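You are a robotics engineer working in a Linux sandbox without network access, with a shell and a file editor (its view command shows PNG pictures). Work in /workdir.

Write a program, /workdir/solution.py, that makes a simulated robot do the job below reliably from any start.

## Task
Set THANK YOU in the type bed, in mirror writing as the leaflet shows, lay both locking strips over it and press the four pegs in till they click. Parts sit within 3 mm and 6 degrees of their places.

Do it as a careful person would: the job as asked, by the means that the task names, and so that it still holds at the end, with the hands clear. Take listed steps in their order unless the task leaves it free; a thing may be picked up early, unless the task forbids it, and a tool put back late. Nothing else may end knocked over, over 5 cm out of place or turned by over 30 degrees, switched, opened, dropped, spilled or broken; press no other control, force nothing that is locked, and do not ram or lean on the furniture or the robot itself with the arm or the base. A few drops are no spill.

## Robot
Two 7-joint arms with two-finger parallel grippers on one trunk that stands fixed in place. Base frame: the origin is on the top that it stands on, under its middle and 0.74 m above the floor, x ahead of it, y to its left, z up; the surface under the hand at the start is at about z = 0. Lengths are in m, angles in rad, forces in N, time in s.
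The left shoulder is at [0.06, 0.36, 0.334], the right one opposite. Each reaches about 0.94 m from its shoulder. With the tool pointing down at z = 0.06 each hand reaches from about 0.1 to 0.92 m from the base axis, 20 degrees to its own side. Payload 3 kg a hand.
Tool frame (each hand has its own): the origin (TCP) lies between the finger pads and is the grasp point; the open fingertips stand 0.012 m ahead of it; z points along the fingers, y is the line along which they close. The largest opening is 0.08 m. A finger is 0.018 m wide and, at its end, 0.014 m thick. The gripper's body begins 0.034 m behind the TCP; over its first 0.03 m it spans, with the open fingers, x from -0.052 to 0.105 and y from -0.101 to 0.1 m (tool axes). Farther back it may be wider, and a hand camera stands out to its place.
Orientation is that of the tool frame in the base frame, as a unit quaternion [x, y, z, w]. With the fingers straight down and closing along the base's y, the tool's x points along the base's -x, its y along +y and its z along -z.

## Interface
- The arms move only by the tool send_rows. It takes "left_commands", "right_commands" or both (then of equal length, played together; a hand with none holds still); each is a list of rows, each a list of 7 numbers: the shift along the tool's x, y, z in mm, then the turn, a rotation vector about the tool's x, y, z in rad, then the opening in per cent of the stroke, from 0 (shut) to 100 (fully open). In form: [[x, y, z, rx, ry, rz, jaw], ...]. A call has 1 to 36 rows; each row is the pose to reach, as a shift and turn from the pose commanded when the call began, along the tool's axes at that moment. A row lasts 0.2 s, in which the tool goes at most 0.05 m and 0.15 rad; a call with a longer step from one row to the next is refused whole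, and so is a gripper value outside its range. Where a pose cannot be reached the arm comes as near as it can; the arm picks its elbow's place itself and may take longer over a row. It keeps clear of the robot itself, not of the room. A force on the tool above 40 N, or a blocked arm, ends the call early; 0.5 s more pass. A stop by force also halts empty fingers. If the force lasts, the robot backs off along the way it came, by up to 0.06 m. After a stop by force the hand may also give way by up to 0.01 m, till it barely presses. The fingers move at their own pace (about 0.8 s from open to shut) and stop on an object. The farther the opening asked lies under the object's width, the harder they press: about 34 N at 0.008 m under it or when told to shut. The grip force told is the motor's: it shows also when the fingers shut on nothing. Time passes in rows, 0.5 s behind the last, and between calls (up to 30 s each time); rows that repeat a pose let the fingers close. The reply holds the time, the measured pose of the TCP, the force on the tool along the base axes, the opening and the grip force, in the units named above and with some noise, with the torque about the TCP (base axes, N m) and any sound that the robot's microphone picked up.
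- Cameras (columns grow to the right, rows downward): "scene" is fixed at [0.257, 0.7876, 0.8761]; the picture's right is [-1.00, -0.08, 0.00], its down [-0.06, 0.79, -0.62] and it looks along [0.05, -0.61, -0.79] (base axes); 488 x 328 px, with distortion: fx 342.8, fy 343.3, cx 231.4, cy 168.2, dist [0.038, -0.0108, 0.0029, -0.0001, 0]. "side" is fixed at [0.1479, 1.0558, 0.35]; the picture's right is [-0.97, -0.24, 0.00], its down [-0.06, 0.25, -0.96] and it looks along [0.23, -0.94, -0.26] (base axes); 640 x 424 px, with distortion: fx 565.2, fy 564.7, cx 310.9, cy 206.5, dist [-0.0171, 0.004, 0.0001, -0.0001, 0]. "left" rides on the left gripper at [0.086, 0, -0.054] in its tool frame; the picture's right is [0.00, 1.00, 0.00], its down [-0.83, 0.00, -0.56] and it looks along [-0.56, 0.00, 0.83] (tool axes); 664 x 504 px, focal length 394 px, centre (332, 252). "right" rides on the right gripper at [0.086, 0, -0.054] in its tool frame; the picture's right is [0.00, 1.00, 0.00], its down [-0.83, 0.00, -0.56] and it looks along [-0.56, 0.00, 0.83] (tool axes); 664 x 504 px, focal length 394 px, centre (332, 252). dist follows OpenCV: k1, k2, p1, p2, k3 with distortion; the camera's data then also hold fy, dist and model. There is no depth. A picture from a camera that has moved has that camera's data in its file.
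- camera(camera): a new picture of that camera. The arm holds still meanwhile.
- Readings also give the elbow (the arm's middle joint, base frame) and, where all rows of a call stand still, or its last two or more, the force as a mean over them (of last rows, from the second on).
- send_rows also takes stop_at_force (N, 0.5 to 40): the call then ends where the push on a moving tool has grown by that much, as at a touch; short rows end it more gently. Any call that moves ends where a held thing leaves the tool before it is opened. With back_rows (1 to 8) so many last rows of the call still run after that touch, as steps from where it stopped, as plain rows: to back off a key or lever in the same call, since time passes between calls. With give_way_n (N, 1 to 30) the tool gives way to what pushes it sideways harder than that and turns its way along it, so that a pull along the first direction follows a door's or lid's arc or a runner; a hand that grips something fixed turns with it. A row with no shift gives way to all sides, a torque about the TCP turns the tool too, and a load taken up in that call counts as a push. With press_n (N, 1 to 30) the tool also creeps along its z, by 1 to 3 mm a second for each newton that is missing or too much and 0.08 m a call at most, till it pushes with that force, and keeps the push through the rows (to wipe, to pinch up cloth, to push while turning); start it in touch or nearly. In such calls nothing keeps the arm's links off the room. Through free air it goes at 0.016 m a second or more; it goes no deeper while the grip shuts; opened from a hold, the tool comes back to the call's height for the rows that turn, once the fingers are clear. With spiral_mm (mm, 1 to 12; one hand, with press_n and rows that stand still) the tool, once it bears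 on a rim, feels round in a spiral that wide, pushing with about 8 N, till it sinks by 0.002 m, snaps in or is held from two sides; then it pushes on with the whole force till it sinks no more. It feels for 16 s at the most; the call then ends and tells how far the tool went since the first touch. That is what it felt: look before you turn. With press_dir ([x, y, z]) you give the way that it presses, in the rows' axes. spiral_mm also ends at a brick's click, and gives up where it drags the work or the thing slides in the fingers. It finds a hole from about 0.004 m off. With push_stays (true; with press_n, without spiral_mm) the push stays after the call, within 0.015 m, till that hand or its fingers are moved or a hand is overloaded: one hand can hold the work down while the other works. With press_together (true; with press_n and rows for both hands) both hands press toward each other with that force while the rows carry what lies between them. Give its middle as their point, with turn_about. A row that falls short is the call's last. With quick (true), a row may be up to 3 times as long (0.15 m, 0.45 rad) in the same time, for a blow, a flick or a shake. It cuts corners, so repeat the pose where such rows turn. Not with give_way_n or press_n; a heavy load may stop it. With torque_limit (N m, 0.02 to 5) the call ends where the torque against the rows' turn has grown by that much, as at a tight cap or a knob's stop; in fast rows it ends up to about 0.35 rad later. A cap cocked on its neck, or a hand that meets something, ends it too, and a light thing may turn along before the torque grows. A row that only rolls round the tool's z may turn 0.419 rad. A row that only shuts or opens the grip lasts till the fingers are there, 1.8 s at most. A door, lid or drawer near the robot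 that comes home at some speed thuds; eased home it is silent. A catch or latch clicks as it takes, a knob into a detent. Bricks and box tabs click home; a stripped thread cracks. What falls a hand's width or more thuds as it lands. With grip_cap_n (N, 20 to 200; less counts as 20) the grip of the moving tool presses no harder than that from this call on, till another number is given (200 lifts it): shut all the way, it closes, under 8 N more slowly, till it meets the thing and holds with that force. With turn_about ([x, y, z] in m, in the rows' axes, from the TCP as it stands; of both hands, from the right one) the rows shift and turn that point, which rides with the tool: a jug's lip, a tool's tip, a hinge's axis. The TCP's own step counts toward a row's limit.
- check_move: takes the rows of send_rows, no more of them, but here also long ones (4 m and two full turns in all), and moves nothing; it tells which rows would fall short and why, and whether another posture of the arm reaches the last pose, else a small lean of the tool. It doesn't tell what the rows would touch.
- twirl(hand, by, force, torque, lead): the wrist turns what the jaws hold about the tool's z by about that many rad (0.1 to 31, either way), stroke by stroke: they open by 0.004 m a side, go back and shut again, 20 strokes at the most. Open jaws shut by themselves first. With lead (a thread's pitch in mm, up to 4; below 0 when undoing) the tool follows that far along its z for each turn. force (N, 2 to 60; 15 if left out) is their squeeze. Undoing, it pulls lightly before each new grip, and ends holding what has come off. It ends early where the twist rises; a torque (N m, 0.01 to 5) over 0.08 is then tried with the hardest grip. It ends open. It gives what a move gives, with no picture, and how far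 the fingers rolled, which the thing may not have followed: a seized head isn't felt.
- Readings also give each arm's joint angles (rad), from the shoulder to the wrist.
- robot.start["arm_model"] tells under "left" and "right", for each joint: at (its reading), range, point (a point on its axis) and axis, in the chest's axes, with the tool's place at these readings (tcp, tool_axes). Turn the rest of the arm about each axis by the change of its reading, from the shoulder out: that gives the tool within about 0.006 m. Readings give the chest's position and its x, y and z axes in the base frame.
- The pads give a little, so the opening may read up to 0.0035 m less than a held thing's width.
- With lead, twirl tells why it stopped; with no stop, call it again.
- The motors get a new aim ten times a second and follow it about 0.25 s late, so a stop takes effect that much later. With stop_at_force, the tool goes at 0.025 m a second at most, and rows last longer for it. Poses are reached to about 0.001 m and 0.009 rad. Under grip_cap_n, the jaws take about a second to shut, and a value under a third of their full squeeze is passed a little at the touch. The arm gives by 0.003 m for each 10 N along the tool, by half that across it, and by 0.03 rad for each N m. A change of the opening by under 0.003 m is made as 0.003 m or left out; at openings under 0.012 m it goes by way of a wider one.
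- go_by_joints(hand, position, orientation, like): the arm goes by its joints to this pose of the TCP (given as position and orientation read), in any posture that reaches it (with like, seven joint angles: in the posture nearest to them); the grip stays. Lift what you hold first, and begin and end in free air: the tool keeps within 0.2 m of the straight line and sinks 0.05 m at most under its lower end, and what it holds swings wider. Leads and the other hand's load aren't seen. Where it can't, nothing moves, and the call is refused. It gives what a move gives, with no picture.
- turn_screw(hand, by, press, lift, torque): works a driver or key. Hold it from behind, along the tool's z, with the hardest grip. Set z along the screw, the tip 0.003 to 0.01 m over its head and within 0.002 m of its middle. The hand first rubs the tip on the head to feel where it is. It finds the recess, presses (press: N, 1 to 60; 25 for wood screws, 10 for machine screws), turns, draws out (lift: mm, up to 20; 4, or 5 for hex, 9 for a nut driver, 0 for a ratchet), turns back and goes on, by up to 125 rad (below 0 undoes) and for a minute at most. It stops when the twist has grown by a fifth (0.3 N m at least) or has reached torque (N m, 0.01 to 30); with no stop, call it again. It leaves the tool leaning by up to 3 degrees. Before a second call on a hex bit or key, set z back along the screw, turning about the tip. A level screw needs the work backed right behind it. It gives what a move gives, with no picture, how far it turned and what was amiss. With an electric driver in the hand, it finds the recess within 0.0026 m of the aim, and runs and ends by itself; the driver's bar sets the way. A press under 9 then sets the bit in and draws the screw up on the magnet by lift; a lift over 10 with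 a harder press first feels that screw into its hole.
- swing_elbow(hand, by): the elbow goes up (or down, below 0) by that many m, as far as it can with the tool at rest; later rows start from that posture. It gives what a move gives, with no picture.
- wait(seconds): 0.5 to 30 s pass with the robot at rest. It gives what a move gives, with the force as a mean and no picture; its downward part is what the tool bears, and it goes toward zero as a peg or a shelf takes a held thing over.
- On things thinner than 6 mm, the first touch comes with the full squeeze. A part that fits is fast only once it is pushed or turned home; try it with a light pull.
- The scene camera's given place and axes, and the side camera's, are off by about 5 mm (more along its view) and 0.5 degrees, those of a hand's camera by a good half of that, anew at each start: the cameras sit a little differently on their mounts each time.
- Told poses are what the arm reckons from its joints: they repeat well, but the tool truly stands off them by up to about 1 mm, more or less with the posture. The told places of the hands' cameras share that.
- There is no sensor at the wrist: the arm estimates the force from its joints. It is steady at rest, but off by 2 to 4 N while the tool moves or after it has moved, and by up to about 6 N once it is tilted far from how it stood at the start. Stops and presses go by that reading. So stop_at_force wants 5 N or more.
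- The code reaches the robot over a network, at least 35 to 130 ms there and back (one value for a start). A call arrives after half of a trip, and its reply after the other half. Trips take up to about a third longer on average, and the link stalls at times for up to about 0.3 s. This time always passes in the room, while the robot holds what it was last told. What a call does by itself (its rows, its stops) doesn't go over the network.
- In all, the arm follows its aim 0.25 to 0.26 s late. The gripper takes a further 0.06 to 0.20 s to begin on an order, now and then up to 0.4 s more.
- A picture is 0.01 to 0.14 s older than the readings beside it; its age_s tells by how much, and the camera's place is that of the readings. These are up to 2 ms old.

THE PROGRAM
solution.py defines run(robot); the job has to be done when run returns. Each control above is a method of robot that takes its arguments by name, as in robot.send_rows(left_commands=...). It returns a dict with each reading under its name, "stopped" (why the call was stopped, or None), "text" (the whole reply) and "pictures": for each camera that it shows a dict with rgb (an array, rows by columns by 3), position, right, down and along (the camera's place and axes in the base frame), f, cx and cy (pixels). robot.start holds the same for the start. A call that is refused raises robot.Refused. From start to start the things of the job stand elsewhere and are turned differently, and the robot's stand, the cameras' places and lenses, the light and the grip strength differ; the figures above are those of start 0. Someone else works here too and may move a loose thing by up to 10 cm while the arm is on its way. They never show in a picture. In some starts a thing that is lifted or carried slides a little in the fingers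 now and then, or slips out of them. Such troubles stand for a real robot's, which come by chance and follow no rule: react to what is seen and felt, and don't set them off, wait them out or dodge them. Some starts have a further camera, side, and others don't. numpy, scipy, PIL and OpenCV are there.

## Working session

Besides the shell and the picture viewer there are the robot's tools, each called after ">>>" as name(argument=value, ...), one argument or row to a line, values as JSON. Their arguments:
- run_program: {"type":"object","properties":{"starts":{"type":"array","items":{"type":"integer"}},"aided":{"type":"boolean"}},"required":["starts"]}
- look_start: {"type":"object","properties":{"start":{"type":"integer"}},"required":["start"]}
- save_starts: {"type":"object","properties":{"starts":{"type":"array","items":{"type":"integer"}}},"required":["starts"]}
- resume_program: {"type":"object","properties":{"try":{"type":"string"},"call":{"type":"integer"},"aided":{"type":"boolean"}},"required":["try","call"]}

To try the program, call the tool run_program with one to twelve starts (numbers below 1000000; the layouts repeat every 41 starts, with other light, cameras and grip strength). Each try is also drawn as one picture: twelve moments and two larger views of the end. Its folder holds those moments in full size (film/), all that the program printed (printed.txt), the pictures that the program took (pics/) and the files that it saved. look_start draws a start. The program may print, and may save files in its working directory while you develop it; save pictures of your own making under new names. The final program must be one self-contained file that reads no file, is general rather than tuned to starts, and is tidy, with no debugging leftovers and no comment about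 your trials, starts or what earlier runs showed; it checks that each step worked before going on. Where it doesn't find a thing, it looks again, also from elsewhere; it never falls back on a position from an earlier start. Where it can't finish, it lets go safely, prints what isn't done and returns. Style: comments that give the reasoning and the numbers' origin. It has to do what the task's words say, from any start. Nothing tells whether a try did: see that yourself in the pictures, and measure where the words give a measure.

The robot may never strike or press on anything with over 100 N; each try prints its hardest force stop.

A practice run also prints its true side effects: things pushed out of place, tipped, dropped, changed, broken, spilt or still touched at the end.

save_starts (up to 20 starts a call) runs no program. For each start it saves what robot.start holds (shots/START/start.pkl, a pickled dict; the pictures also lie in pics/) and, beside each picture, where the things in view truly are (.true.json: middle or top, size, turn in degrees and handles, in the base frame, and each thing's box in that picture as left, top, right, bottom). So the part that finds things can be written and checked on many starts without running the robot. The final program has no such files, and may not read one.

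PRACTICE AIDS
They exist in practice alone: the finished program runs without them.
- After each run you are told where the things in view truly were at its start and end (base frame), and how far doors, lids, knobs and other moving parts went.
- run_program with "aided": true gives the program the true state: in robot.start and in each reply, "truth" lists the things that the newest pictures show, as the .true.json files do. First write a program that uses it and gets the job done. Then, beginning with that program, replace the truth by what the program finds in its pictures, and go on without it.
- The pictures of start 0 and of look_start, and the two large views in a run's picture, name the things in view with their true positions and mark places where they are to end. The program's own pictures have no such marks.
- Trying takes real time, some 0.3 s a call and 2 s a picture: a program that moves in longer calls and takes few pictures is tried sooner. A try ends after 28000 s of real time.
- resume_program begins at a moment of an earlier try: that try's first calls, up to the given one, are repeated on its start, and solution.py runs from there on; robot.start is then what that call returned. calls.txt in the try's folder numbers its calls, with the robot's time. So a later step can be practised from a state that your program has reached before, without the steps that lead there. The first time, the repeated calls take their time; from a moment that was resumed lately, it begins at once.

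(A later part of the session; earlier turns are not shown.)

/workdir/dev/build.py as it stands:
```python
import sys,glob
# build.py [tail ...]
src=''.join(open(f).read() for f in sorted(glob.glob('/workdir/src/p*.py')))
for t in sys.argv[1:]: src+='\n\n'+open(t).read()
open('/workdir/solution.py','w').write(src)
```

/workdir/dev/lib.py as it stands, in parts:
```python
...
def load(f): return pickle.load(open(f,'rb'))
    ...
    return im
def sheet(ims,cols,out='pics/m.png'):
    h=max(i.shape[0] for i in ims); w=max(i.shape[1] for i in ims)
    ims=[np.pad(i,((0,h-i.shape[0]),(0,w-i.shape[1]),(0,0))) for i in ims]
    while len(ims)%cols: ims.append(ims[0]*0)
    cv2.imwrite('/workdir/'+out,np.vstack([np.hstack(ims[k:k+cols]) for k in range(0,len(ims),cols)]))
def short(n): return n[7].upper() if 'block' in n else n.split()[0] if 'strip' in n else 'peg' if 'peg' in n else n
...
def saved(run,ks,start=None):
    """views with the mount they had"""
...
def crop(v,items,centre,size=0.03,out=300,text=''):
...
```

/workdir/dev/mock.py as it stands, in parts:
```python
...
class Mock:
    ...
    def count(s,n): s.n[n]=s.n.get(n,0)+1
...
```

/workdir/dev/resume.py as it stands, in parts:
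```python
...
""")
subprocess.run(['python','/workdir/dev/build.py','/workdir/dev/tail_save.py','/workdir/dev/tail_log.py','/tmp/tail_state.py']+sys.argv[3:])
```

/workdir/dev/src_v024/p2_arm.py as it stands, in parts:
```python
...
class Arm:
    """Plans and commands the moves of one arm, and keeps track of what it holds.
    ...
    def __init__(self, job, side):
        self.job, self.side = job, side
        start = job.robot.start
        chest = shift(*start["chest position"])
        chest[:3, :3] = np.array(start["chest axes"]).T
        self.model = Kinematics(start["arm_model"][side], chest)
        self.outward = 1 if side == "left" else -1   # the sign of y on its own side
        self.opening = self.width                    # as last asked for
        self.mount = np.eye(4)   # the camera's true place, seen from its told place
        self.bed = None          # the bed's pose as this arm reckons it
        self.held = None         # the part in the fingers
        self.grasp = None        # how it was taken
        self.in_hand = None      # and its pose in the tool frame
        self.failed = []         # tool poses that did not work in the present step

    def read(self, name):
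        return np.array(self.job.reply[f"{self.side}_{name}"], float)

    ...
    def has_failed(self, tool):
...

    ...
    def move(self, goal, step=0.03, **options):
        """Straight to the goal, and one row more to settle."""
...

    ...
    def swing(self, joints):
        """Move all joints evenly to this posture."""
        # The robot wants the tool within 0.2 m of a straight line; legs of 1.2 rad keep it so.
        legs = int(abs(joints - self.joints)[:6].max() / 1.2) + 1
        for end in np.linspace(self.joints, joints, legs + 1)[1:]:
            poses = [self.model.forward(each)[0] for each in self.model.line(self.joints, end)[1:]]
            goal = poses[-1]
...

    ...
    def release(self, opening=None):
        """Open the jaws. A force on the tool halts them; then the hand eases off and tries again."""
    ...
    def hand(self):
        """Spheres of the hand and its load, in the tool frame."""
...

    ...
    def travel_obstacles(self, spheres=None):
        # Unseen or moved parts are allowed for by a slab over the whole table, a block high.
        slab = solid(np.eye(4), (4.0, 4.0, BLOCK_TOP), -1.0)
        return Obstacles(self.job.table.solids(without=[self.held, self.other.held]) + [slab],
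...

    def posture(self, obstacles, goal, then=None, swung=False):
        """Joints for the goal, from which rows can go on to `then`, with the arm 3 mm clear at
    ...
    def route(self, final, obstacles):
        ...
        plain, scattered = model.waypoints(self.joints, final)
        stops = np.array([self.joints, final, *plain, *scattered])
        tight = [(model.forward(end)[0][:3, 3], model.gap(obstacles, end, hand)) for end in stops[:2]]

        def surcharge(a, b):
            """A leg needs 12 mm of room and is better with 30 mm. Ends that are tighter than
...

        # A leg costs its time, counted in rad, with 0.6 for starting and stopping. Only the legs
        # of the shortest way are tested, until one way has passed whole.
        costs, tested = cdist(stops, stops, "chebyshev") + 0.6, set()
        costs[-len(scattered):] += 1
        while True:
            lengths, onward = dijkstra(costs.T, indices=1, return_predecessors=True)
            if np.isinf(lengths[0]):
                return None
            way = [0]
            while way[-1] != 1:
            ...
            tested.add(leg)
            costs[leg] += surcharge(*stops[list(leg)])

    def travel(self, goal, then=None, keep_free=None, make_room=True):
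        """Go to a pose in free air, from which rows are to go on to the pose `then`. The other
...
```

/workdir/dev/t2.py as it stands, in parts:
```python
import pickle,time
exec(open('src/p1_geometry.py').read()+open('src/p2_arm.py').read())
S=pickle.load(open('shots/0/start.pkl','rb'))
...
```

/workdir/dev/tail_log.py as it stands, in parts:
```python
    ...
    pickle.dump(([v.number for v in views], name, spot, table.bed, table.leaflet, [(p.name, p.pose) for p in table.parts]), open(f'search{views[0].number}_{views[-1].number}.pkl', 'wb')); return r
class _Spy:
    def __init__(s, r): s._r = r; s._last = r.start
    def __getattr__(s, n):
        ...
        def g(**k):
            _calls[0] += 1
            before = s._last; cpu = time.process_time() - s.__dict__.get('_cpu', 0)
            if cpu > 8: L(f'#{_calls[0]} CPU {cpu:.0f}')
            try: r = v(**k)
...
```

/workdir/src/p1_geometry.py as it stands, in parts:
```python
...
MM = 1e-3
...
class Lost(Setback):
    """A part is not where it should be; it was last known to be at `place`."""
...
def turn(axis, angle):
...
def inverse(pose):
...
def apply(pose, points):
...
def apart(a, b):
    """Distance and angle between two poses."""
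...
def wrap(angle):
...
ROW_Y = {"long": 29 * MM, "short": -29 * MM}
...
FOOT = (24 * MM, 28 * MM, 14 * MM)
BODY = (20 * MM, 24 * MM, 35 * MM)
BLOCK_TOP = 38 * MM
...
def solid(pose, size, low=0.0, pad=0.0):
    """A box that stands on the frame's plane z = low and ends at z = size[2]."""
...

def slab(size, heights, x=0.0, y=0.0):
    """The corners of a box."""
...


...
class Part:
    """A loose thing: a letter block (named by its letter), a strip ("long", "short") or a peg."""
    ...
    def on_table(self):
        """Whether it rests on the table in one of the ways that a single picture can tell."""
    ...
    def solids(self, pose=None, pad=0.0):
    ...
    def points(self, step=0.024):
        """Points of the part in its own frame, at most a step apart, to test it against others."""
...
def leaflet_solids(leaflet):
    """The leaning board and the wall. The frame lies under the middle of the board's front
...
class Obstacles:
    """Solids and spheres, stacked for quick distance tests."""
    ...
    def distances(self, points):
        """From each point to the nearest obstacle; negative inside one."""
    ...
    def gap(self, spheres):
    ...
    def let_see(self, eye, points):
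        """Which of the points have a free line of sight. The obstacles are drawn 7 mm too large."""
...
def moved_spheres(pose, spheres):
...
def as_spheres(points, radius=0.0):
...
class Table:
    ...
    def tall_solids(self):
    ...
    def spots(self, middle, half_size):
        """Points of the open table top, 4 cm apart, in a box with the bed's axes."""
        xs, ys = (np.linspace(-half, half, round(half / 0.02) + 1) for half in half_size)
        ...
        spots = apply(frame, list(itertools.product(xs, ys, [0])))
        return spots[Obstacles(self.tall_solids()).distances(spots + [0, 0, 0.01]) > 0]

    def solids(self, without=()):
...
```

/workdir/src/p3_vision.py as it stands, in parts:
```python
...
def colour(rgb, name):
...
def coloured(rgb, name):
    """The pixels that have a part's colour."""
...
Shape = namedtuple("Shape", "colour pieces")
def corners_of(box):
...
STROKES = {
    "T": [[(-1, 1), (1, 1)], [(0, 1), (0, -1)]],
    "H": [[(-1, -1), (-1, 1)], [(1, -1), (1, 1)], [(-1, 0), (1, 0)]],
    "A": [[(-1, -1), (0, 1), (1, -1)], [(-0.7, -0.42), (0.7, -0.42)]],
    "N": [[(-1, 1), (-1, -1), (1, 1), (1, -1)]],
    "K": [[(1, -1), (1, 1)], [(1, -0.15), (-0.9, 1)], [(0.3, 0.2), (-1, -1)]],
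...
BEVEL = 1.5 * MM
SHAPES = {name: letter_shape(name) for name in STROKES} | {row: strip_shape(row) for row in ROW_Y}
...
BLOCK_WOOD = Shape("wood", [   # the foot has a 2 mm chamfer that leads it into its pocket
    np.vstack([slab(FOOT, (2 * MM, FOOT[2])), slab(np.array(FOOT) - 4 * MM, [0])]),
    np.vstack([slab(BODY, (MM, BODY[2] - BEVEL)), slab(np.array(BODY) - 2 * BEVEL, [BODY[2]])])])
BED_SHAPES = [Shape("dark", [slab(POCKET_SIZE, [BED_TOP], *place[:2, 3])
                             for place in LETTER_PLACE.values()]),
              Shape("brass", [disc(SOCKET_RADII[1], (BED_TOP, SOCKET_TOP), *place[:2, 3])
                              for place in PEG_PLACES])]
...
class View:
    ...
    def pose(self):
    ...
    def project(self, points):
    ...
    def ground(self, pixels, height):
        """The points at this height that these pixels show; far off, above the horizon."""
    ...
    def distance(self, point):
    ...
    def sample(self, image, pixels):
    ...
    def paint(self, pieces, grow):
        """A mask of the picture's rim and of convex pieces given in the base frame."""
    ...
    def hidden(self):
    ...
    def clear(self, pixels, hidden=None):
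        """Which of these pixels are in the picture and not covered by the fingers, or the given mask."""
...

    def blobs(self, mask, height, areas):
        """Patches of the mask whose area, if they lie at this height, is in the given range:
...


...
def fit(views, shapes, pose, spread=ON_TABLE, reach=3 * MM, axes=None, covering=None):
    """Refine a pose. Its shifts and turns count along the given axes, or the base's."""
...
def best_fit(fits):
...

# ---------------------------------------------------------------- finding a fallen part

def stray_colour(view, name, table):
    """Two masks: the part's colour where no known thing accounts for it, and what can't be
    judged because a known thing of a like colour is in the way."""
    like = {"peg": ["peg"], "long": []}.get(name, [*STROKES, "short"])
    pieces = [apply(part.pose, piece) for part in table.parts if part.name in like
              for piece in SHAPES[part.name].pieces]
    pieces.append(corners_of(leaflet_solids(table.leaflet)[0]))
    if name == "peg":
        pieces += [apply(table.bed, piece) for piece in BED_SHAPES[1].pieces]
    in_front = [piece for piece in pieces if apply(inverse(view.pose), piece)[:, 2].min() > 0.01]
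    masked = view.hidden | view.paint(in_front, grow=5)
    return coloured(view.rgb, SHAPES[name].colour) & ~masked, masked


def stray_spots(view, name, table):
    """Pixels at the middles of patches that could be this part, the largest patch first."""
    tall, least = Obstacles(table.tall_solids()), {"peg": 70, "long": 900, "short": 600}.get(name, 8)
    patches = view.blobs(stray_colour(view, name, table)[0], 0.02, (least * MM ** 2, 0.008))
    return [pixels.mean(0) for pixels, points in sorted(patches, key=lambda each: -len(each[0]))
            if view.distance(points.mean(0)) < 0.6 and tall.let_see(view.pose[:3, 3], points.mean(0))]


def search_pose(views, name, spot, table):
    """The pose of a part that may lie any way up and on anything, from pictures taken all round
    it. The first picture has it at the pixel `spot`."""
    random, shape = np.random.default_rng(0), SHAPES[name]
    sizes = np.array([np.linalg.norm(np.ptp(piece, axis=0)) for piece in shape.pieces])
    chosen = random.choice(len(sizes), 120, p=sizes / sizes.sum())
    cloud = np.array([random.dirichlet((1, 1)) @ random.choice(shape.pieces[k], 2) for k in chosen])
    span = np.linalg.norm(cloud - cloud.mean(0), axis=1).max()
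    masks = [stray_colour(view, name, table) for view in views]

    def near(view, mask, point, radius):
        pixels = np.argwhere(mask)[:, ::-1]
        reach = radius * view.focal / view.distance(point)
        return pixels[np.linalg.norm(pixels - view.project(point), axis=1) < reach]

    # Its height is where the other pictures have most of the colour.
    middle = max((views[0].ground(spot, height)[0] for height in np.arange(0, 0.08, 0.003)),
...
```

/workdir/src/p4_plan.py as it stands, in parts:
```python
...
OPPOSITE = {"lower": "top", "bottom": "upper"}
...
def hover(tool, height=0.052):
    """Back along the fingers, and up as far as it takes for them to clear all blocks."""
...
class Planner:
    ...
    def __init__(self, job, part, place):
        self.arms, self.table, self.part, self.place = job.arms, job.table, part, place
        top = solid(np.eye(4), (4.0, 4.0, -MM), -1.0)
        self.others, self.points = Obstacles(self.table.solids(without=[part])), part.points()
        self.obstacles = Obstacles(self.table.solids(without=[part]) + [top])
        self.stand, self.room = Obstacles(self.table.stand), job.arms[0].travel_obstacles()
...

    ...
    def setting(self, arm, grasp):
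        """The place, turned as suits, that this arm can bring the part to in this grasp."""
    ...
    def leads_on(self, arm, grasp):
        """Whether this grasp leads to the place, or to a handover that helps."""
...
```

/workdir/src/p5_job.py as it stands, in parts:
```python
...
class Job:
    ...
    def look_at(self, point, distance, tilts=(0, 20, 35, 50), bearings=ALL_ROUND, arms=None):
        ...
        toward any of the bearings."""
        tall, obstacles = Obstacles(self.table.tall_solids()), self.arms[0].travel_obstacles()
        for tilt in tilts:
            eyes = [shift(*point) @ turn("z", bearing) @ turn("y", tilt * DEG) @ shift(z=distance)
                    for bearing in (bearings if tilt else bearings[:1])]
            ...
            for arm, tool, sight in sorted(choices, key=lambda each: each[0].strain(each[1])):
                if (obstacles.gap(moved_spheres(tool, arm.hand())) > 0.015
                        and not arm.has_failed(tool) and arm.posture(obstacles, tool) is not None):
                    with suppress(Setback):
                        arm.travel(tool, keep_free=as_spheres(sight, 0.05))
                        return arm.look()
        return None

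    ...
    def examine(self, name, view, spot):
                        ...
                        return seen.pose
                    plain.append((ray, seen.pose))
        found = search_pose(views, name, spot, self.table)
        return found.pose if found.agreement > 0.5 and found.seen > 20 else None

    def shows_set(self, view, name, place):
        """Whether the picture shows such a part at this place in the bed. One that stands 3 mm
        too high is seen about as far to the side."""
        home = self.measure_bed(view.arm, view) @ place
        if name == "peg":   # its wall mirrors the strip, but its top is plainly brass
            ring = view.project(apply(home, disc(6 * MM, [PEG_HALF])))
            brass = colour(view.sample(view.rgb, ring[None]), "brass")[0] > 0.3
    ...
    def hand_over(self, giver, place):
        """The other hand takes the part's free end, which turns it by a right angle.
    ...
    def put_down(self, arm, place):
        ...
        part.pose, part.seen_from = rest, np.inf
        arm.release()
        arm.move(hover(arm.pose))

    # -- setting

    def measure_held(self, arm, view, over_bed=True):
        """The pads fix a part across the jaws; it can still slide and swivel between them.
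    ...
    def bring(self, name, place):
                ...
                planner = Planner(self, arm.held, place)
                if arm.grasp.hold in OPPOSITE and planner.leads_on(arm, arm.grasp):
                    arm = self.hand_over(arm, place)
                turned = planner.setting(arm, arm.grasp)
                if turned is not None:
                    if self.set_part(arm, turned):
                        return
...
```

```bash
cd /workdir && python - <<'E'
def sub(f,a,b):
    s=open(f).read(); assert s.count(a)==1,(f,a,s.count(a)); open(f,'w').write(s.replace(a,b))
v='src/p3_vision.py'
s=open(v).read()
head=s[:s.index('# ---------------------------------------------------------------- finding a fallen part')]
tail='''# ---------------------------------------------------------------- finding a fallen part

def stray_colour(view, name, table):
    """Two masks: the part's colour where no known thing accounts for it, and what can't be
    judged because a known thing of a like colour is in the way."""
    like = {"peg": ["peg"], "long": []}.get(name, [*STROKES, "short"])
    pieces = [apply(part.pose, piece) for part in table.parts if part.name in like
              for piece in SHAPES[part.name].pieces]
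    if name in STROKES:   # the pink strip's shaded walls are as red as a letter
        pieces += [corners_of(part.solids(pad=MM)[0]) for part in table.parts if part.name == "short"]
    if name == "peg":
        pieces += [apply(table.bed, piece) for piece in BED_SHAPES[1].pieces]
    pieces.append(corners_of(leaflet_solids(table.leaflet)[0]))
    in_front = [piece for piece in pieces if apply(inverse(view.pose), piece)[:, 2].min() > 0.01]
    masked = view.hidden | view.paint(in_front, grow=5)
    return coloured(view.rgb, SHAPES[name].colour) & ~masked, masked


def stray_spots(view, name, table):
    """Pixels at the middles of patches that could be this part, the largest patch first."""
    tall, least = Obstacles(table.tall_solids()), {"peg": 70, "long": 900, "short": 600}.get(name, 8)
    most = 400 if name in STROKES else 8000
    patches = view.blobs(stray_colour(view, name, table)[0], 0.02, (least * MM ** 2, most * MM ** 2))
    return [pixels.mean(0) for pixels, points in sorted(patches, key=lambda each: -len(each[0]))
            if view.distance(points.mean(0)) < 0.6 and tall.let_see(view.pose[:3, 3], points.mean(0))]


def apply_all(poses, points):
    return points @ poses[:, :3, :3].transpose(0, 2, 1) + poses[:, None, :3, 3]


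def eyes_in(poses, view):
    """The camera's place in each of these frames."""
    return (view.pose[:3, 3] - poses[:, None, :3, 3]) @ poses[:, :3, :3]


@cache
def block_edges():
    """Points on a block's edges, the edges' directions, and the normals of the two faces that
    meet there. The faces between the foot and the body count as hidden."""
    rows, axes = [], np.eye(3)
    for box, inner in ((solid(np.eye(4), FOOT), 1), (solid(np.eye(4), BODY, FOOT[2]), -1)):
        for k, first, second, along in itertools.product(range(3), (-1, 1), (-1, 1), (-0.6, 0, 0.6)):
            normals = np.array([first * axes[k - 1], second * axes[k - 2]])
            point = apply(box.pose, (normals.sum(0) + along * axes[k]) * (box.half - BEVEL / 4))
            rows.append([point, axes[k], *normals * (normals[:, 2:] != inner)])
    return np.array(rows).transpose(1, 0, 2)


def edge_misfit(view, middle):
    """A function that tells, for poses of a block, how far its edges are from edges of the
    picture that run the same way, in m."""
    points, directions, *normals = block_edges()
    light, scale = np.log(view.rgb.mean(2) + 12), view.distance(middle) / view.focal
    dx, dy = (cv2.Sobel(light, cv2.CV_32F, k, 1 - k) for k in (1, 0))
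    edges = cv2.Canny(*((1000 * slope).astype(np.int16) for slope in (dx, dy)), 120, 240, L2gradient=True)
    ways, angles = 8, np.arctan2(dx, -dy)
    maps = np.array([cv2.distanceTransform(
        ((edges == 0) | (abs(wrap(2 * (angles - k * np.pi / ways))) > 0.7)).astype(np.uint8),
        cv2.DIST_L2, 3) for k in range(ways)])

    def misfit(poses):
        pixels, ahead = (view.project(apply_all(poses, points + step * directions)) for step in (0, MM))
        run, sight = ahead - pixels, eyes_in(poses, view) - points
        way = np.round(np.arctan2(run[..., 1], run[..., 0]) * ways / np.pi).astype(int) % ways
        shown = np.any([(sight * normal).sum(2) > 0 for normal in normals], axis=0) & view.clear(pixels)
        x, y = np.round(pixels).astype(int).clip(0, np.array(light.shape[::-1]) - 1).transpose(2, 0, 1)
        gaps = np.minimum(maps[way, y, x] * scale, 5 * MM)
        return ((gaps * shown).sum(1) + 5 * MM) / (shown.sum(1) + 1)

    return misfit


def search_pose(views, name, spot, table):
    """The pose of a part that may lie any way up and on anything, from pictures taken all round
    it. The first picture has it at the pixel `spot`."""
    random, shape = np.random.default_rng(0), SHAPES[name]
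    sizes = np.array([np.linalg.norm(np.ptp(piece, axis=0)) for piece in shape.pieces])
    chosen = random.choice(len(sizes), 80, p=sizes / sizes.sum())
    cloud = np.array([random.dirichlet((1, 1)) @ random.choice(shape.pieces[k], 2) for k in chosen])
    span = np.linalg.norm(cloud - cloud.mean(0), axis=1).max()
    masks = [stray_colour(view, name, table) for view in views]

    def near(view, mask, point, radius):
        pixels = np.argwhere(mask)[:, ::-1]
        reach = radius * view.focal / view.distance(point)
        return pixels[np.linalg.norm(pixels - view.project(point), axis=1) < reach]

    # Its height is where the other pictures have most of the colour.
    middle = max((views[0].ground(spot, height)[0] for height in np.arange(0, 0.08, 0.003)),
                 key=lambda point: sum(len(near(view, mask, point, 0.8 * span))
                                       for view, (mask, _) in zip(views, masks)))

    def colour_misfit(view, mask, masked):
        """A function that tells how far the shape is from the colour and the colour from the shape."""
        found, scale = near(view, mask, middle, 1.7 * span), view.distance(middle) / view.focal
        samples = (random.choice(found, 20) if len(found) else np.zeros((1, 2))).astype(np.float32)
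        to_colour = cv2.distanceTransform((~mask).astype(np.uint8), cv2.DIST_L2, 3) * ~masked
        weight = min(1.0, len(found) * scale ** 2 / (0.3 * span ** 2))

        def misfit(poses):
            pixels = view.project(apply_all(poses, cloud))
            shown = np.ones(pixels.shape[:2], bool)
            if name in STROKES:   # seen from behind, the body hides most of its letter
                eye = eyes_in(poses, view)
                share = (cloud[:, 2] - BODY[2]) / np.maximum(cloud[:, 2] - eye[..., 2], 1e-6)
                crossing = cloud[:, :2] + share[..., None] * (eye[..., :2] - cloud[:, :2])
                shown = (abs(crossing) > np.array(BODY[:2]) / 2 - BEVEL / 2).any(-1)
            outward = (np.minimum(view.sample(to_colour, pixels) * scale, span / 3) * shown).mean(1)
            pixels = np.where(shown[..., None], pixels, 1e4).astype(np.float32)
            squares = ((pixels ** 2).sum(2)[..., None] - 2 * pixels @ samples.T).min(1)
            inward = np.sqrt(abs(squares + (samples ** 2).sum(1))) * scale
            return outward + weight * np.minimum(inward, span / 3).mean(1)

        return misfit

    corners = Part(name, None).points()
    terms = [lambda poses: np.maximum(-3 * MM - apply_all(poses, corners)[..., 2].min(1), 0)]
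    terms += [colour_misfit(view, *pair) for view, pair in zip(views, masks)]
    if name in STROKES:   # a toppled block may show no more than a sliver of its letter
        terms += [edge_misfit(view, middle) for view in views]

    def placed(turns, middles):
        poses = np.tile(np.eye(4), (len(middles), 1, 1))
        poses[:, :3, :3] = turns.as_matrix()
        poses[:, :3, 3] = middles - turns.apply(cloud.mean(0))
        return poses

    # 6000 attitudes are some 13 degrees apart. Ever fewer of the best get ever smaller jolts.
    poses = placed(Rotation.from_quat(random.normal(size=(6000, 4))), np.tile(middle, (6000, 1)))
    costs = sum(term(poses) for term in terms)
    for jolt, keep in zip(np.geomspace(1, 0.06, 16), np.geomspace(300, 10, 16).astype(int)):
        tries = poses[np.argsort(costs)[:keep]].repeat(1800 // keep, axis=0)
        steps = jolt * random.normal(size=(len(tries), 6))
        steps[::1800 // keep] = 0
        tries = placed(Rotation.from_rotvec(0.2 * steps[:, :3]) * Rotation.from_matrix(tries[:, :3, :3]),
                       apply_all(tries, cloud.mean(0))[:, 0] + span / 4 * steps[:, 3:])
        costs = sum(term(tries) for term in terms).reshape(keep, -1)
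        poses, costs = tries.reshape(keep, -1, 4, 4)[np.arange(keep), costs.argmin(1)], costs.min(1)
    starts = poses[np.argsort(costs)[:4]]
    if name in STROKES:   # its four sides are much alike
        starts = [starts[0] @ turn("z", quarter * np.pi / 2) for quarter in range(4)]
    return best_fit(refit(views, name, pose) for pose in starts)


def refit(views, name, pose):
    """Fit a part's outline all ways. Pictures from different postures disagree by a millimetre,
    so each is judged alone."""
    shapes = [Shape("any", BLOCK_WOOD.pieces)] if name in STROKES else [SHAPES[name]]
    found, alone = fit(views, shapes, pose, (3 * MM,) * 3 + (0.15,) * 3, 2.5 * MM), []
    for view in views:
        sight = apply(inverse(found.pose), view.pose[:3, 3])
        letter = [SHAPES[name]] * int(name in STROKES and sight[2] > 0.35 * np.linalg.norm(sight))
        alone.append(fit([view], shapes + letter, found.pose, (MM,) * 3 + (0.03,) * 3, 1.5 * MM))
    return found._replace(agreement=np.average([each.agreement for each in alone],
                                               weights=[each.seen + 1 for each in alone]))
'''
open(v,'w').write(head+tail)
E
cat > dev/t_search.py <<'E'
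exec(open('dev/lib.py').read())
def cases():
    for f in sorted(glob.glob('runs/0[2-9]*/search*.pkl'),key=lambda f:(f.split('/')[1],int(f.split('search')[1].split('_')[0]))):
        ks,name,spot,bed,leaf,parts=load(f); yield f,f.rsplit('/',1)[0],ks,name,spot,bed,leaf,parts
def setup(run,ks,bed,leaf,parts):
    vs=saved(run,ks); T=vs[0].arm.job.table; T.bed,T.leaflet=bed,leaf; T.parts=[Part(n,p) for n,p in parts]; return vs,T
def truth(vs,name,pt):
    ts=[t for v in vs for t in v.P['truth'] or [] if short(t['name'])==name]
    return min(ts,key=lambda t:np.linalg.norm(np.array(t['centre'])-pt)) if ts else None
if __name__=='__main__':
    out=[]
    for f,run,ks,name,spot,*rest in cases():
        if len(ks)<3: continue
        vs,T=setup(run,ks[:2],*rest); pt=vs[0].ground(spot,0.02)[0]; t=truth(vs,name,pt)
        d=np.linalg.norm(np.array(t['centre'])[:2]-pt[:2]) if t else (9 if vs[0].P['truth'] else -1)
        out.append((f,name,d,pt))
    pickle.dump(out,open('/tmp/cases.pkl','wb'))
    print(len(out)); 
    for f,n,d,pt in out:
        if d<0.05: print(f[5:],n,round(d,3),pt[:2])
E
timeout 550 python dev/t_search.py
```

```text
198
020_start1/search36_41.pkl K -1 [0.421 0.262]
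020_start19/search170_175.pkl peg -1 [0.39  0.076]
020_start19/search177_182.pkl peg -1 [0.39  0.076]
020_start19/search184_189.pkl peg -1 [0.39  0.076]
022_start19/search90_95.pkl peg -1 [0.488 0.364]
022_start19/search96_101.pkl peg -1 [0.295 0.191]
022_start19/search106_111.pkl peg -1 [0.31  0.168]
024_start7/search36_41.pkl N -1 [0.113 0.059]
024_start7/search95_100.pkl peg -1 [0.312 0.045]
024_start7/search151_156.pkl peg -1 [0.308 0.037]
024_start7/search173_178.pkl peg -1 [0.308 0.039]
026_start10/search33_38.pkl A 0.017 [0.139 0.144]
026_start10/search63_68.pkl Y 0.02 [0.384 0.18 ]
026_start10/search77_82.pkl Y 0.02 [0.332 0.234]
026_start10/search100_104.pkl U 0.017 [0.138 0.216]
026_start10/search150_154.pkl U 0.02 [0.133 0.21 ]
026_start10/search311_315.pkl U 0.021 [0.132 0.211]
026_start10/search370_374.pkl U 0.017 [0.138 0.207]
026_start10/search468_472.pkl U 0.017 [0.135 0.207]
026_start10/search642_646.pkl U 0.017 [0.138 0.207]
026_start10/search737_741.pkl U 0.017 [0.136 0.207]
026_start39/search37_47.pkl N 0.019 [0.271 0.18 ]
026_start39/search120_125.pkl N 0.017 [0.27  0.175]
026_start39/search127_132.pkl N 0.019 [0.271 0.181]
026_start39/search528_533.pkl Y 0.02 [0.356 0.012]
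026_start39/search544_549.pkl long 0.008 [0.312 0.226]
026_start39/search562_567.pkl peg 0.003 [0.309 0.219]
026_start39/search580_585.pkl peg 0.004 [0.309 0.152]
026_start39/search602_607.pkl peg 0.003 [0.308 0.178]
```

```bash
cd /workdir && cat > dev/t_search2.py <<'E'
exec(open('dev/t_search.py').read().split("if __name__")[0])
C=load('/tmp/cases.pkl'); mode=sys.argv[1]; ims=[]
if mode=='blocks': sel=[c for c in C if c[2]<0.05 and c[1] in STROKES]
elif mode=='others': sel=[c for c in C if c[2]<0.05 and c[1] not in STROKES]
else: sel=[c for c in C if c[2]>=0.05][int(sys.argv[2])::int(sys.argv[3])]
for f,name,d,pt in sel:
    ks,name,spot,*rest=load(f); run=f.rsplit('/',1)[0]; vs,T=setup(run,ks,*rest); t0=time.time()
    r=search_pose(vs,name,spot,T); dt=time.time()-t0; t=truth(vs,name,pt)
    c=apply(r.pose,(0,0,0.0185*(name in STROKES)))
    print(f[5:-4].replace('search',''),name,len(ks),f'{r.agreement:.2f} {r.seen}',(c*1000).round(),'tilt',round(np.degrees(np.arccos(r.pose[2,2]))),'up_y',r.pose[2,1].round(1),f'{dt:.1f}s',t and mode!='false' and ((c-t['centre'])*1000).round(),t and t.get('tilt'),flush=True)
    sh=[Shape('any',BLOCK_WOOD.pieces),SHAPES[name]] if name in STROKES else [SHAPES[name]]
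    if mode!='false' or r.agreement>0.5: ims+=[crop(v,[(sh[:1+(apply(inverse(r.pose),v.pose[:3,3])[2]>0.04)],r.pose)],c,0.04,160,f'{v.number} {name} {r.agreement:.2f}') for v in vs[1:5]]
if ims: sheet(ims,8,'pics/m.png')
E
export OMP_NUM_THREADS=1; timeout 550 python dev/t_search2.py blocks
```

```text
020_start1/36_41 K 6 0.49 280 [341. 232.  20.] tilt 168 up_y -0.2 6.2s None None
024_start7/36_41 N 6 0.74 310 [119.  40.  12.] tilt 99 up_y 0.0 6.8s None None
026_start10/33_38 A 6 0.69 312 [151. 157.  12.] tilt 97 up_y -0.0 7.0s [0. 1. 1.] 96
026_start10/63_68 Y 6 0.76 305 [405. 183.  22.] tilt 98 up_y 1.0 5.9s [ 1. -0.  1.] 97
026_start10/77_82 Y 6 0.71 314 [347. 220.  14.] tilt 97 up_y -1.0 6.9s [ 0. -0.  1.] 96
026_start10/100_104 U 5 0.74 259 [153. 206.  11.] tilt 96 up_y -0.1 5.9s [ 1. -0.  0.] 96
026_start10/150_154 U 5 0.76 210 [153. 206.  11.] tilt 96 up_y -0.1 5.8s [ 1. -0. -0.] 96
026_start10/311_315 U 5 0.75 226 [153. 205.  11.] tilt 96 up_y -0.1 5.8s [ 1. -1.  0.] 96
026_start10/370_374 U 5 0.69 255 [138. 190.  11.] tilt 98 up_y 0.1 5.4s [-0.  0. -0.] 96
026_start10/468_472 U 5 0.71 230 [137. 190.  11.] tilt 98 up_y 0.0 5.6s [-1. -0. -0.] 96
026_start10/642_646 U 5 0.72 256 [138. 190.  11.] tilt 97 up_y 0.0 5.4s [-0. -0.  0.] 96
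026_start10/737_741 U 5 0.71 256 [138. 190.  11.] tilt 97 up_y 0.1 5.6s [-0. -0.  0.] 96
026_start39/37_47 N 6 0.87 296 [285. 167.  33.] tilt 125 up_y 0.1 6.6s [ 1. -0.  2.] 124
026_start39/120_125 N 6 0.89 299 [285. 167.  33.] tilt 124 up_y -0.1 6.6s [ 1. -0.  2.] 124
026_start39/127_132 N 6 0.46 297 [286. 166.  31.] tilt 114 up_y -0.0 6.6s [ 1. -1. -1.] 121
026_start39/528_533 Y 6 0.68 312 [337.  21.  14.] tilt 96 up_y -1.0 6.6s [-1. -0.  1.] 96
```

View /workdir/pics/m.png

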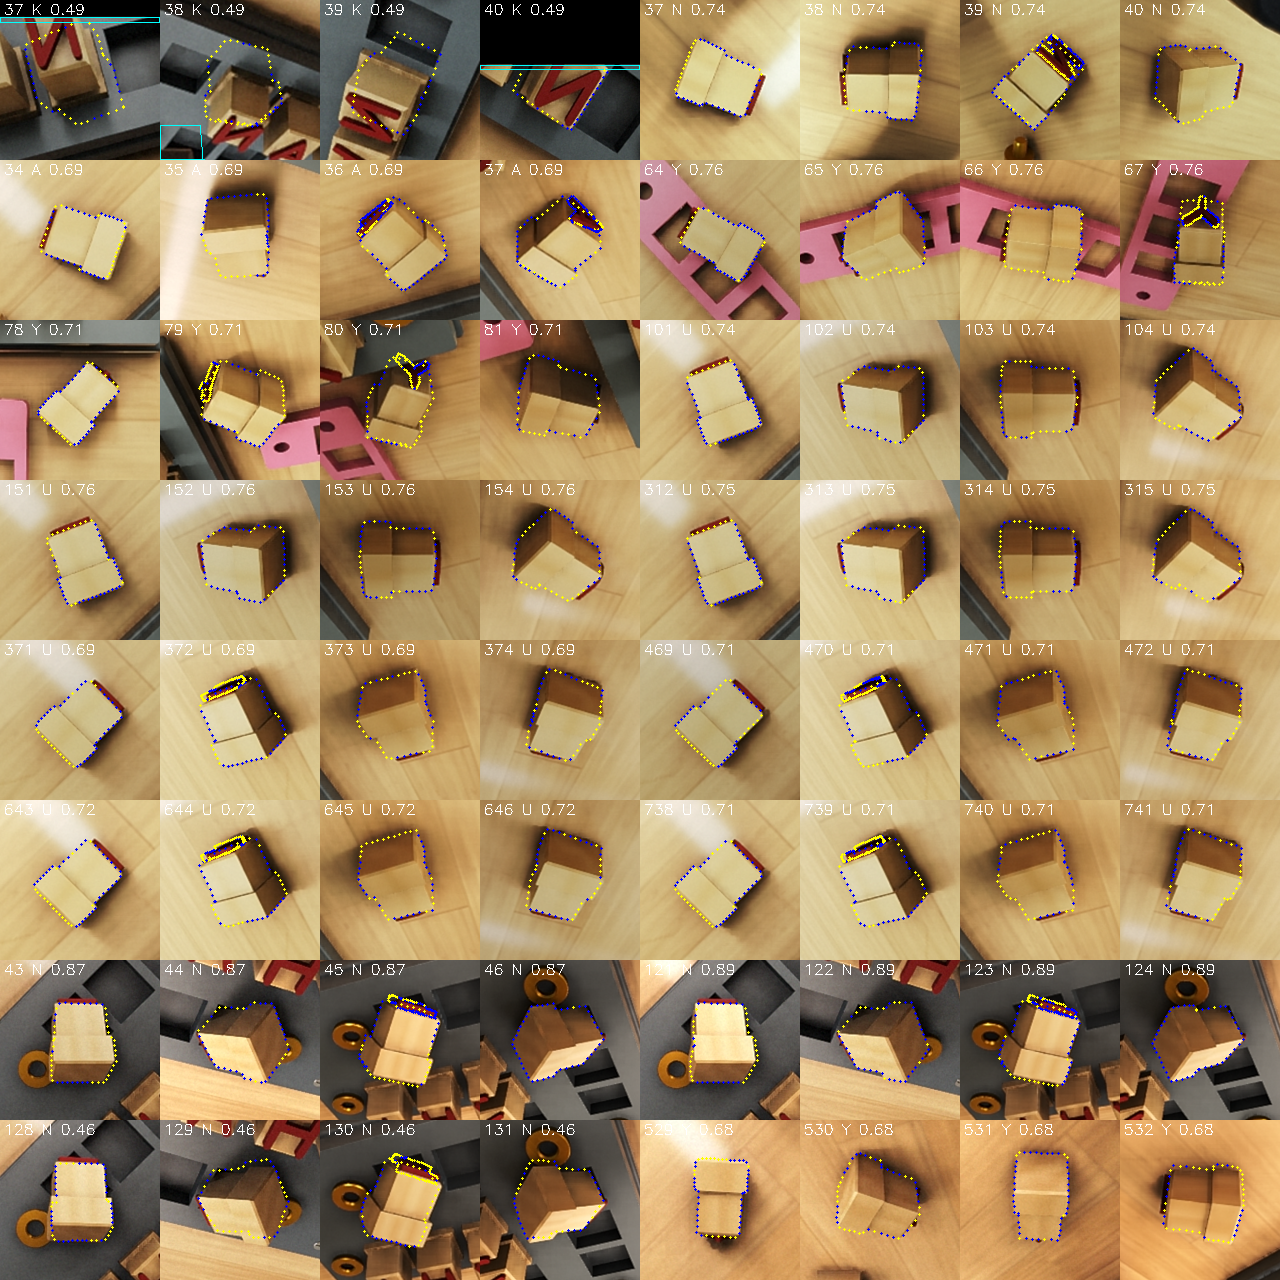

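```bash
cd /workdir && python - <<'E'
def sub(f,a,b):
    s=open(f).read(); assert s.count(a)==1,(f,a,s.count(a)); open(f,'w').write(s.replace(a,b))
v='src/p3_vision.py'
sub(v,'''    starts = poses[np.argsort(costs)[:4]]
    if name in STROKES:   # its four sides are much alike
        starts = [starts[0] @ turn("z", quarter * np.pi / 2) for quarter in range(4)]
    return best_fit(refit(views, name, pose) for pose in starts)
''','''    quarters = range(4 if name in STROKES else 1)   # a block's four sides are much alike
    return best_fit(refit(views, name, pose @ turn("z", quarter * np.pi / 2))
                    for pose in poses[np.argsort(costs)[:4]] for quarter in quarters)
''')
E
export OMP_NUM_THREADS=1; (timeout 560 python dev/t_search2.py false 0 4 > /tmp/f.txt 2>&1; cp pics/m.png pics/f.png) & timeout 250 python dev/t_search2.py blocks | cut -c1-120 | awk '{print $1,$2,$4,$10,$(NF-1),$NF}' | tr '\n' ';' ; echo;  timeout 250 python dev/t_search2.py others; cp pics/m.png pics/o.png; wait; awk '{print $1,$2,$3,$4}' /tmp/f.txt | sort -k4 -r | head -12; wc -l /tmp/f.txt
```

```text
020_start1/36_41 K 0.49 168 None None;024_start7/36_41 N 0.74 99 None None;026_start10/33_38 A 0.71 97 1.] 96;026_start10/63_68 Y 0.76 98 1.] 97;026_start10/77_82 Y 0.71 97 1.] 96;026_start10/100_104 U 0.74 95 0.] 96;026_start10/150_154 U 0.76 96 -0.] 96;026_start10/311_315 U 0.77 96 0.] 96;026_start10/370_374 U 0.70 98 -0.] 96;026_start10/468_472 U 0.72 99 -0.] 96;026_start10/642_646 U 0.72 97 0.] 96;026_start10/737_741 U 0.71 97 0.] 96;026_start39/37_47 N 0.87 125 2.] 124;026_start39/120_125 N 0.89 124 2.] 124;026_start39/127_132 N 0.69 118 0.] 121;026_start39/528_533 Y 0.68 96 1.] 96;
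020_start19/170_175 peg 6 0.64 268 [390.  76.  22.] tilt 179 up_y 0.0 3.5s None None
020_start19/177_182 peg 6 0.72 267 [389.  76.  12.] tilt 3 up_y 0.0 3.1s None None
020_start19/184_189 peg 6 0.74 265 [389.  76.  12.] tilt 1 up_y 0.0 3.1s None None
022_start19/90_95 peg 6 0.17 329 [492. 370.   5.] tilt 59 up_y 0.8 3.2s None None
022_start19/96_101 peg 6 0.65 343 [306. 192.  41.] tilt 75 up_y -0.7 3.0s None None
022_start19/106_111 peg 6 0.61 335 [308. 191.  40.] tilt 79 up_y 0.7 3.3s None None
024_start7/95_100 peg 6 0.64 328 [310.  48.  31.] tilt 86 up_y 0.8 3.2s None None
024_start7/151_156 peg 6 0.66 324 [309.  48.  31.] tilt 88 up_y 0.8 3.3s None None
024_start7/173_178 peg 6 0.64 321 [309.  48.  30.] tilt 87 up_y 0.9 3.1s None None
026_start39/544_549 long 6 0.89 2070 [306. 223.  65.] tilt 180 up_y -0.0 3.6s [ 1.  0. 12.] 0
026_start39/562_567 peg 6 0.77 285 [309. 222.  35.] tilt 179 up_y -0.0 3.2s [ 1. -0.  1.] 180
026_start39/580_585 peg 6 0.68 345 [313. 154.  36.] tilt 115 up_y 0.8 3.3s [ 1. -0.  2.] 116
026_start39/602_607 peg 6 0.59 313 [311. 180.  31.] tilt 62 up_y 0.6 3.2s [1. 0. 1.] 65
026_start10/460_465 U 6 0.49
026_start39/331_341 Y 6 0.42
026_start39/312_322 Y 6 0.41
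026_start10/405_415 U 6 0.41
026_start39/53_58 N 6 0.40
026_start39/151_161 Y 6 0.40
026_start39/165_175 Y 6 0.39
026_start39/440_445 Y 6 0.38
026_start39/259_264 Y 6 0.37
026_start10/633_638 U 6 0.35
026_start39/470_480 Y 6 0.34
026_start39/516_522 Y 4 0.33
43 /tmp/f.txt
```

```bash
cd /workdir && python - <<'E'
def sub(f,a,b):
    s=open(f).read(); assert s.count(a)==1,(f,a,s.count(a)); open(f,'w').write(s.replace(a,b))
g,a,v,p,j='src/p1_geometry.py','src/p2_arm.py','src/p3_vision.py','src/p4_plan.py','src/p5_job.py'
sub(v,'''    def near(view, mask, point, radius):
        pixels = np.argwhere(mask)[:, ::-1]
        reach = radius * view.focal / view.distance(point)
        return pixels[np.linalg.norm(pixels - view.project(point), axis=1) < reach]

''','')
sub(v,"len(near(view, mask, point, 0.8 * span))","len(view.near(mask, point, 0.8 * span))")
sub(v,"near(view, mask, middle, 1.7 * span)","view.near(mask, middle, 1.7 * span)")
sub(v,'''    def blobs(self, mask, height, areas):''','''    def near(self, mask, point, radius):
        """The pixels of the mask that seem to lie within this distance of the point."""
        pixels, reach = np.argwhere(mask)[:, ::-1], radius * self.focal / self.distance(point)
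        return pixels[np.linalg.norm(pixels - self.project(point), axis=1) < reach]

    def blobs(self, mask, height, areas):''')
sub(v,'''    corners = Part(name, None).points()
    terms = [lambda poses: np.maximum(-3 * MM - apply_all(poses, corners)[..., 2].min(1), 0)]
    terms += [colour_misfit(view, *pair) for view, pair in zip(views, masks)]
''','''    body = Part(name, None).points()
    supports = Obstacles([TABLE_TOP] + [each for each in table.solids()
                                        if Obstacles([each]).distances(middle[None]) < span + 0.04])

    def rest_misfit(poses):
        """It neither sinks into the table nor floats, and a strip's visible face is its top."""
        points = apply_all(poses, body)
        afloat = supports.distances(points.reshape(-1, 3)).reshape(len(poses), -1).min(1)
        return (np.maximum(np.maximum(-points[..., 2].min(1), afloat) - 3 * MM, 0)
                + (name in ROW_Y) * (poses[:, 2, 2] < 0))

    terms = [rest_misfit] + [colour_misfit(view, *pair) for view, pair in zip(views, masks)]
''')
sub(g,'''def slab(size, heights, x=0.0, y=0.0):''','''TABLE_TOP = solid(np.eye(4), (4.0, 4.0, 0.0), -1.0)


def slab(size, heights, x=0.0, y=0.0):''')
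sub(p,'''        top = solid(np.eye(4), (4.0, 4.0, -MM), -1.0)
''','')
sub(p,"Obstacles(self.table.solids(without=[part]) + [top])","Obstacles(self.table.solids(without=[part]) + [TABLE_TOP._replace(pad=-MM)])")
sub(a,"slab = solid(np.eye(4), (4.0, 4.0, BLOCK_TOP), -1.0)","slab = TABLE_TOP._replace(pad=BLOCK_TOP)")
sub(g,'''        """Points of the open table top, 4 cm apart, in a box with the bed's axes."""''','''        """Points of the open table top before the robot, 4 cm apart, in a box with the bed's axes."""''')
sub(g,'''        return spots[Obstacles(self.tall_solids()).distances(spots + [0, 0, 0.01]) > 0]''','''        free = Obstacles(self.tall_solids()).distances(spots + [0, 0, 0.01]) > 0
        return spots[free & (spots[:, 0] > -0.02)]''')
sub(a,'''        self.failed = []         # tool poses that did not work in the present step
''','''        self.failed = []         # tool poses that did not work in the present step
        self.trail = []          # the postures that it has come by
''')
sub(a,'''        legs = int(abs(joints - self.joints)[:6].max() / 1.2) + 1
''','''        legs = int(abs(joints - self.joints)[:6].max() / 1.2) + 1
        self.trail.append(self.joints)
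''')
sub(a,'''        stops = np.array([self.joints, final, *plain, *scattered])''','''        # Out of a tight corner, the way in may be the only one.
        stops = np.array([self.joints, final, *plain, *self.trail[-6:], *scattered])''')
sub(a,'''        while True:
            lengths, onward = dijkstra(costs.T, indices=1, return_predecessors=True)
            if np.isinf(lengths[0]):
                return None
''','''        while len(tested) < LIMIT:
            lengths, onward = dijkstra(costs.T, indices=1, return_predecessors=True)
            if np.isinf(lengths[0]):
                break
''')
sub(a,'''            costs[leg] += surcharge(*stops[list(leg)])
''','''            costs[leg] += surcharge(*stops[list(leg)])
        return None
''')
sub(j,'''        tall, obstacles = Obstacles(self.table.tall_solids()), self.arms[0].travel_obstacles()
        for tilt in tilts:''','''        tall, obstacles = Obstacles(self.table.tall_solids()), self.arms[0].travel_obstacles()
        setbacks = []
        for tilt in tilts:''')
sub(j,'''                if (obstacles.gap(moved_spheres(tool, arm.hand())) > 0.015
                        and not arm.has_failed(tool) and arm.posture(obstacles, tool) is not None):
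                    with suppress(Setback):
                        arm.travel(tool, keep_free=as_spheres(sight, 0.05))
                        return arm.look()
''','''                if (setbacks.count(arm) < 3 and obstacles.gap(moved_spheres(tool, arm.hand())) > 0.015
                        and not arm.has_failed(tool) and arm.posture(obstacles, tool) is not None):
                    with suppress(Setback):
                        arm.travel(tool, keep_free=as_spheres(sight, 0.05))
                        return arm.look()
                    setbacks.append(arm)
''')
sub(j,'''                    plain.append((ray, seen.pose))
        found = search_pose(views, name, spot, self.table)
        return found.pose if found.agreement > 0.5 and found.seen > 20 else None
''','''                    plain.append((ray, seen.pose))
            # What neither of two closer looks shows was something on the floor or a sheen.
            if len(views) == 3 and sum(len(look.near(stray_colour(look, name, self.table)[0], point, 0.04))
                                       for look in views[1:]) < 8:
                return None
        found = search_pose(views, name, spot, self.table)
        # Among other things, a block's plain outline fits by chance for up to a half.
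        least = 0.58 if name in STROKES else 0.5
        return found.pose if len(views) > 2 and found.agreement > least else None
''')
sub(j,'''        arm.release()
        arm.move(hover(arm.pose))

    # -- setting''','''        arm.release()
        arm.move(hover(arm.pose))
        if not part.on_table():
            raise Lost(part, rest[:3, 3], "may have rolled over")

    # -- setting''')
sub(j,'''                if arm.grasp.hold in OPPOSITE and planner.leads_on(arm, arm.grasp):
                    arm = self.hand_over(arm, place)
                turned = planner.setting(arm, arm.grasp)
                if turned is not None:
''','''                handed = arm.grasp.hold in OPPOSITE and planner.leads_on(arm, arm.grasp)
                if handed:
                    arm = self.hand_over(arm, place)
                turned = planner.setting(arm, arm.grasp)
                # A block that was toppled is first stood on the table, to read its letter's way up.
                if turned is not None and not (handed and name in STROKES):
''')
E
cat > /tmp/mk.py <<'E'
import sys
src=open('/workdir/dev/mock.py').read().replace("if __name__=='__main__':","""LIMIT=10000
STAT=[]
_dij=dijkstra; _n=[0]
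def dijkstra(*a,**k): _n[0]+=1; return _dij(*a,**k)
_route=Arm.route
def route(self,*a):
    _n[0]=0; r=_route(self,*a); STAT.append(_n[0] if r is not None else -_n[0]); return r
Arm.route=route
import atexit
atexit.register(lambda:print(len(STAT),sorted(STAT)[:10],sorted(STAT)[-25:]))
if __name__=='__main__':""")
exec(src)
E
export OMP_NUM_THREADS=1; (timeout 560 python /tmp/mk.py 1 0.02 0 1 2 3 4 5 6 7 8 9 10 11 12 13 > /tmp/m1.txt 2>&1) & timeout 560 python /tmp/mk.py 1 0.02 14 15 16 17 18 20 21 22 23 24 25 26 27 28 > /tmp/m2.txt 2>&1; wait; cut -c1-25 /tmp/m1.txt /tmp/m2.txt | tr '\n' ';'; tail -qn1 /tmp/m1.txt /tmp/m2.txt
```

```text
0 OK t922 cpu26 J224 P190;1 OK t838 cpu25 J180 P175;2 OK t769 cpu21 J167 P166;3 OK t834 cpu23 J181 P173;4 OK t865 cpu24 J201 P185;5 OK t840 cpu26 J206 P197;6 OK t685 cpu17 J138 P161;7 OK t707 cpu18 J154 P161;8 OK t592 cpu14 J127 P145;9 OK t651 cpu16 J139 P156;10 OK t764 cpu20 J182 P16;11 OK t680 cpu16 J147 P15;12 OK t678 cpu16 J148 P15;13 OK t758 cpu19 J158 P17;2274 [2, 2, 2, 2, 2, 2, 2;14 OK t654 cpu17 J140 P15;15 OK t770 cpu20 J164 P16;16 OK t774 cpu19 J173 P18;17 OK t759 cpu19 J175 P17;18 OK t750 cpu21 J172 P16;20 OK t764 cpu20 J178 P17;21 OK t995 cpu41 J250 P20;22 OK t881 cpu31 J226 P19;23 OK t648 cpu15 J140 P15;24 OK t664 cpu17 J143 P15;25 OK t759 cpu18 J164 P17;26 OK t663 cpu17 J156 P15;27 OK t650 cpu15 J137 P15;28 OK t754 cpu20 J164 P17;2326 [2, 2, 2, 2, 2, 2, 2;2274 [2, 2, 2, 2, 2, 2, 2, 2, 2, 2] [23, 23, 23, 26, 28, 28, 28, 30, 30, 30, 31, 31, 35, 35, 38, 38, 47, 47, 48, 48, 72, 72, 72, 73, 73]
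2326 [2, 2, 2, 2, 2, 2, 2, 2, 2, 2] [24, 27, 27, 27, 27, 28, 28, 29, 29, 34, 34, 37, 37, 55, 55, 60, 60, 66, 66, 71, 73, 126, 126, 152, 152]
```

```bash
cd /workdir && python - <<'E'
def sub(f,a,b):
    s=open(f).read(); assert s.count(a)==1,(f,a,s.count(a)); open(f,'w').write(s.replace(a,b))
a='src/p2_arm.py'
sub(a,"len(tested) < LIMIT","len(tested) < 250")
sub(a,"self.trail[-6:]","self.trail[-10:]")
sub(a,"until one way has passed whole.","until one way has passed whole; 250 tests take seconds.")
sub('dev/tail_log.py',"""            _calls[0] += 1
""","""            _calls[0] += 1
            if time.time() - _T0 > 2400: raise SystemError('real time is up')
""")
sub('dev/tail_log.py',"class _Spy:","_T0 = time.time()\nclass _Spy:")
E
export OMP_NUM_THREADS=1; (timeout 300 python dev/t_search2.py false 1 8 > /tmp/f.txt 2>&1) & timeout 250 python dev/t_search2.py blocks | cut -c1-120 | awk '{print $1,$2,$4,$10,$13,$(NF-1),$NF}' | tr '\n' ';' ; echo;  timeout 250 python dev/t_search2.py others; wait; awk '{print $1,$2,$3,$4}' /tmp/f.txt | sort -k4 -r | head -4;  python dev/build.py dev/tail_save.py dev/tail_log.py dev/tail_drop.py && python -c "import solution"
```

```text
020_start1/36_41 K 0.37 156 6.7s None None;024_start7/36_41 N 0.75 99 7.1s None None;026_start10/33_38 A 0.71 97 7.4s 1.] 96;026_start10/63_68 Y 0.75 98 6.5s 1.] 97;026_start10/77_82 Y 0.71 96 8.5s 1.] 96;026_start10/100_104 U 0.75 95 6.2s 0.] 96;026_start10/150_154 U 0.77 96 6.3s -0.] 96;026_start10/311_315 U 0.76 96 6.2s 0.] 96;026_start10/370_374 U 0.70 95 6.0s -0.] 96;026_start10/468_472 U 0.72 98 5.9s -0.] 96;026_start10/642_646 U 0.72 97 6.1s 0.] 96;026_start10/737_741 U 0.71 96 5.8s 0.] 96;026_start39/37_47 N 0.87 125 7.6s 2.] 124;026_start39/120_125 N 0.89 124 7.9s 2.] 124;026_start39/127_132 N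 0.87 121 7.4s 1.] 121;026_start39/528_533 Y 0.68 97 7.0s 1.] 96;
020_start19/170_175 peg 6 0.71 266 [389.  76.  12.] tilt 2 up_y 0.0 3.5s None None
020_start19/177_182 peg 6 0.73 268 [389.  76.  12.] tilt 3 up_y 0.0 3.1s None None
020_start19/184_189 peg 6 0.74 264 [389.  76.  12.] tilt 1 up_y 0.0 2.9s None None
022_start19/90_95 peg 6 0.17 329 [492. 370.   5.] tilt 59 up_y 0.8 3.0s None None
022_start19/96_101 peg 6 0.65 345 [307. 192.  41.] tilt 75 up_y -0.9 3.9s None None
022_start19/106_111 peg 6 0.61 335 [308. 191.  40.] tilt 79 up_y 0.7 4.1s None None
024_start7/95_100 peg 6 0.64 328 [310.  48.  31.] tilt 86 up_y 0.8 4.3s None None
024_start7/151_156 peg 6 0.66 324 [309.  48.  31.] tilt 88 up_y 0.8 4.5s None None
024_start7/173_178 peg 6 0.64 321 [309.  48.  30.] tilt 87 up_y 0.9 4.8s None None
026_start39/544_549 long 6 0.74 2051 [306. 225.  46.] tilt 2 up_y 0.0 7.6s [ 1.  2. -7.] 0
026_start39/562_567 peg 6 0.77 285 [309. 222.  35.] tilt 179 up_y -0.0 4.8s [ 1. -0.  1.] 180
026_start39/580_585 peg 6 0.68 345 [313. 154.  36.] tilt 115 up_y 0.8 4.2s [ 1. -0.  2.] 116
026_start39/602_607 peg 6 0.59 313 [311. 180.  31.] tilt 62 up_y 0.6 4.7s [1. 0. 1.] 65
026_start39/237_247 Y 6 0.46
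026_start10/109_114 U 6 0.43
026_start39/470_475 Y 6 0.38
026_start10/171_176 U 6 0.35
```

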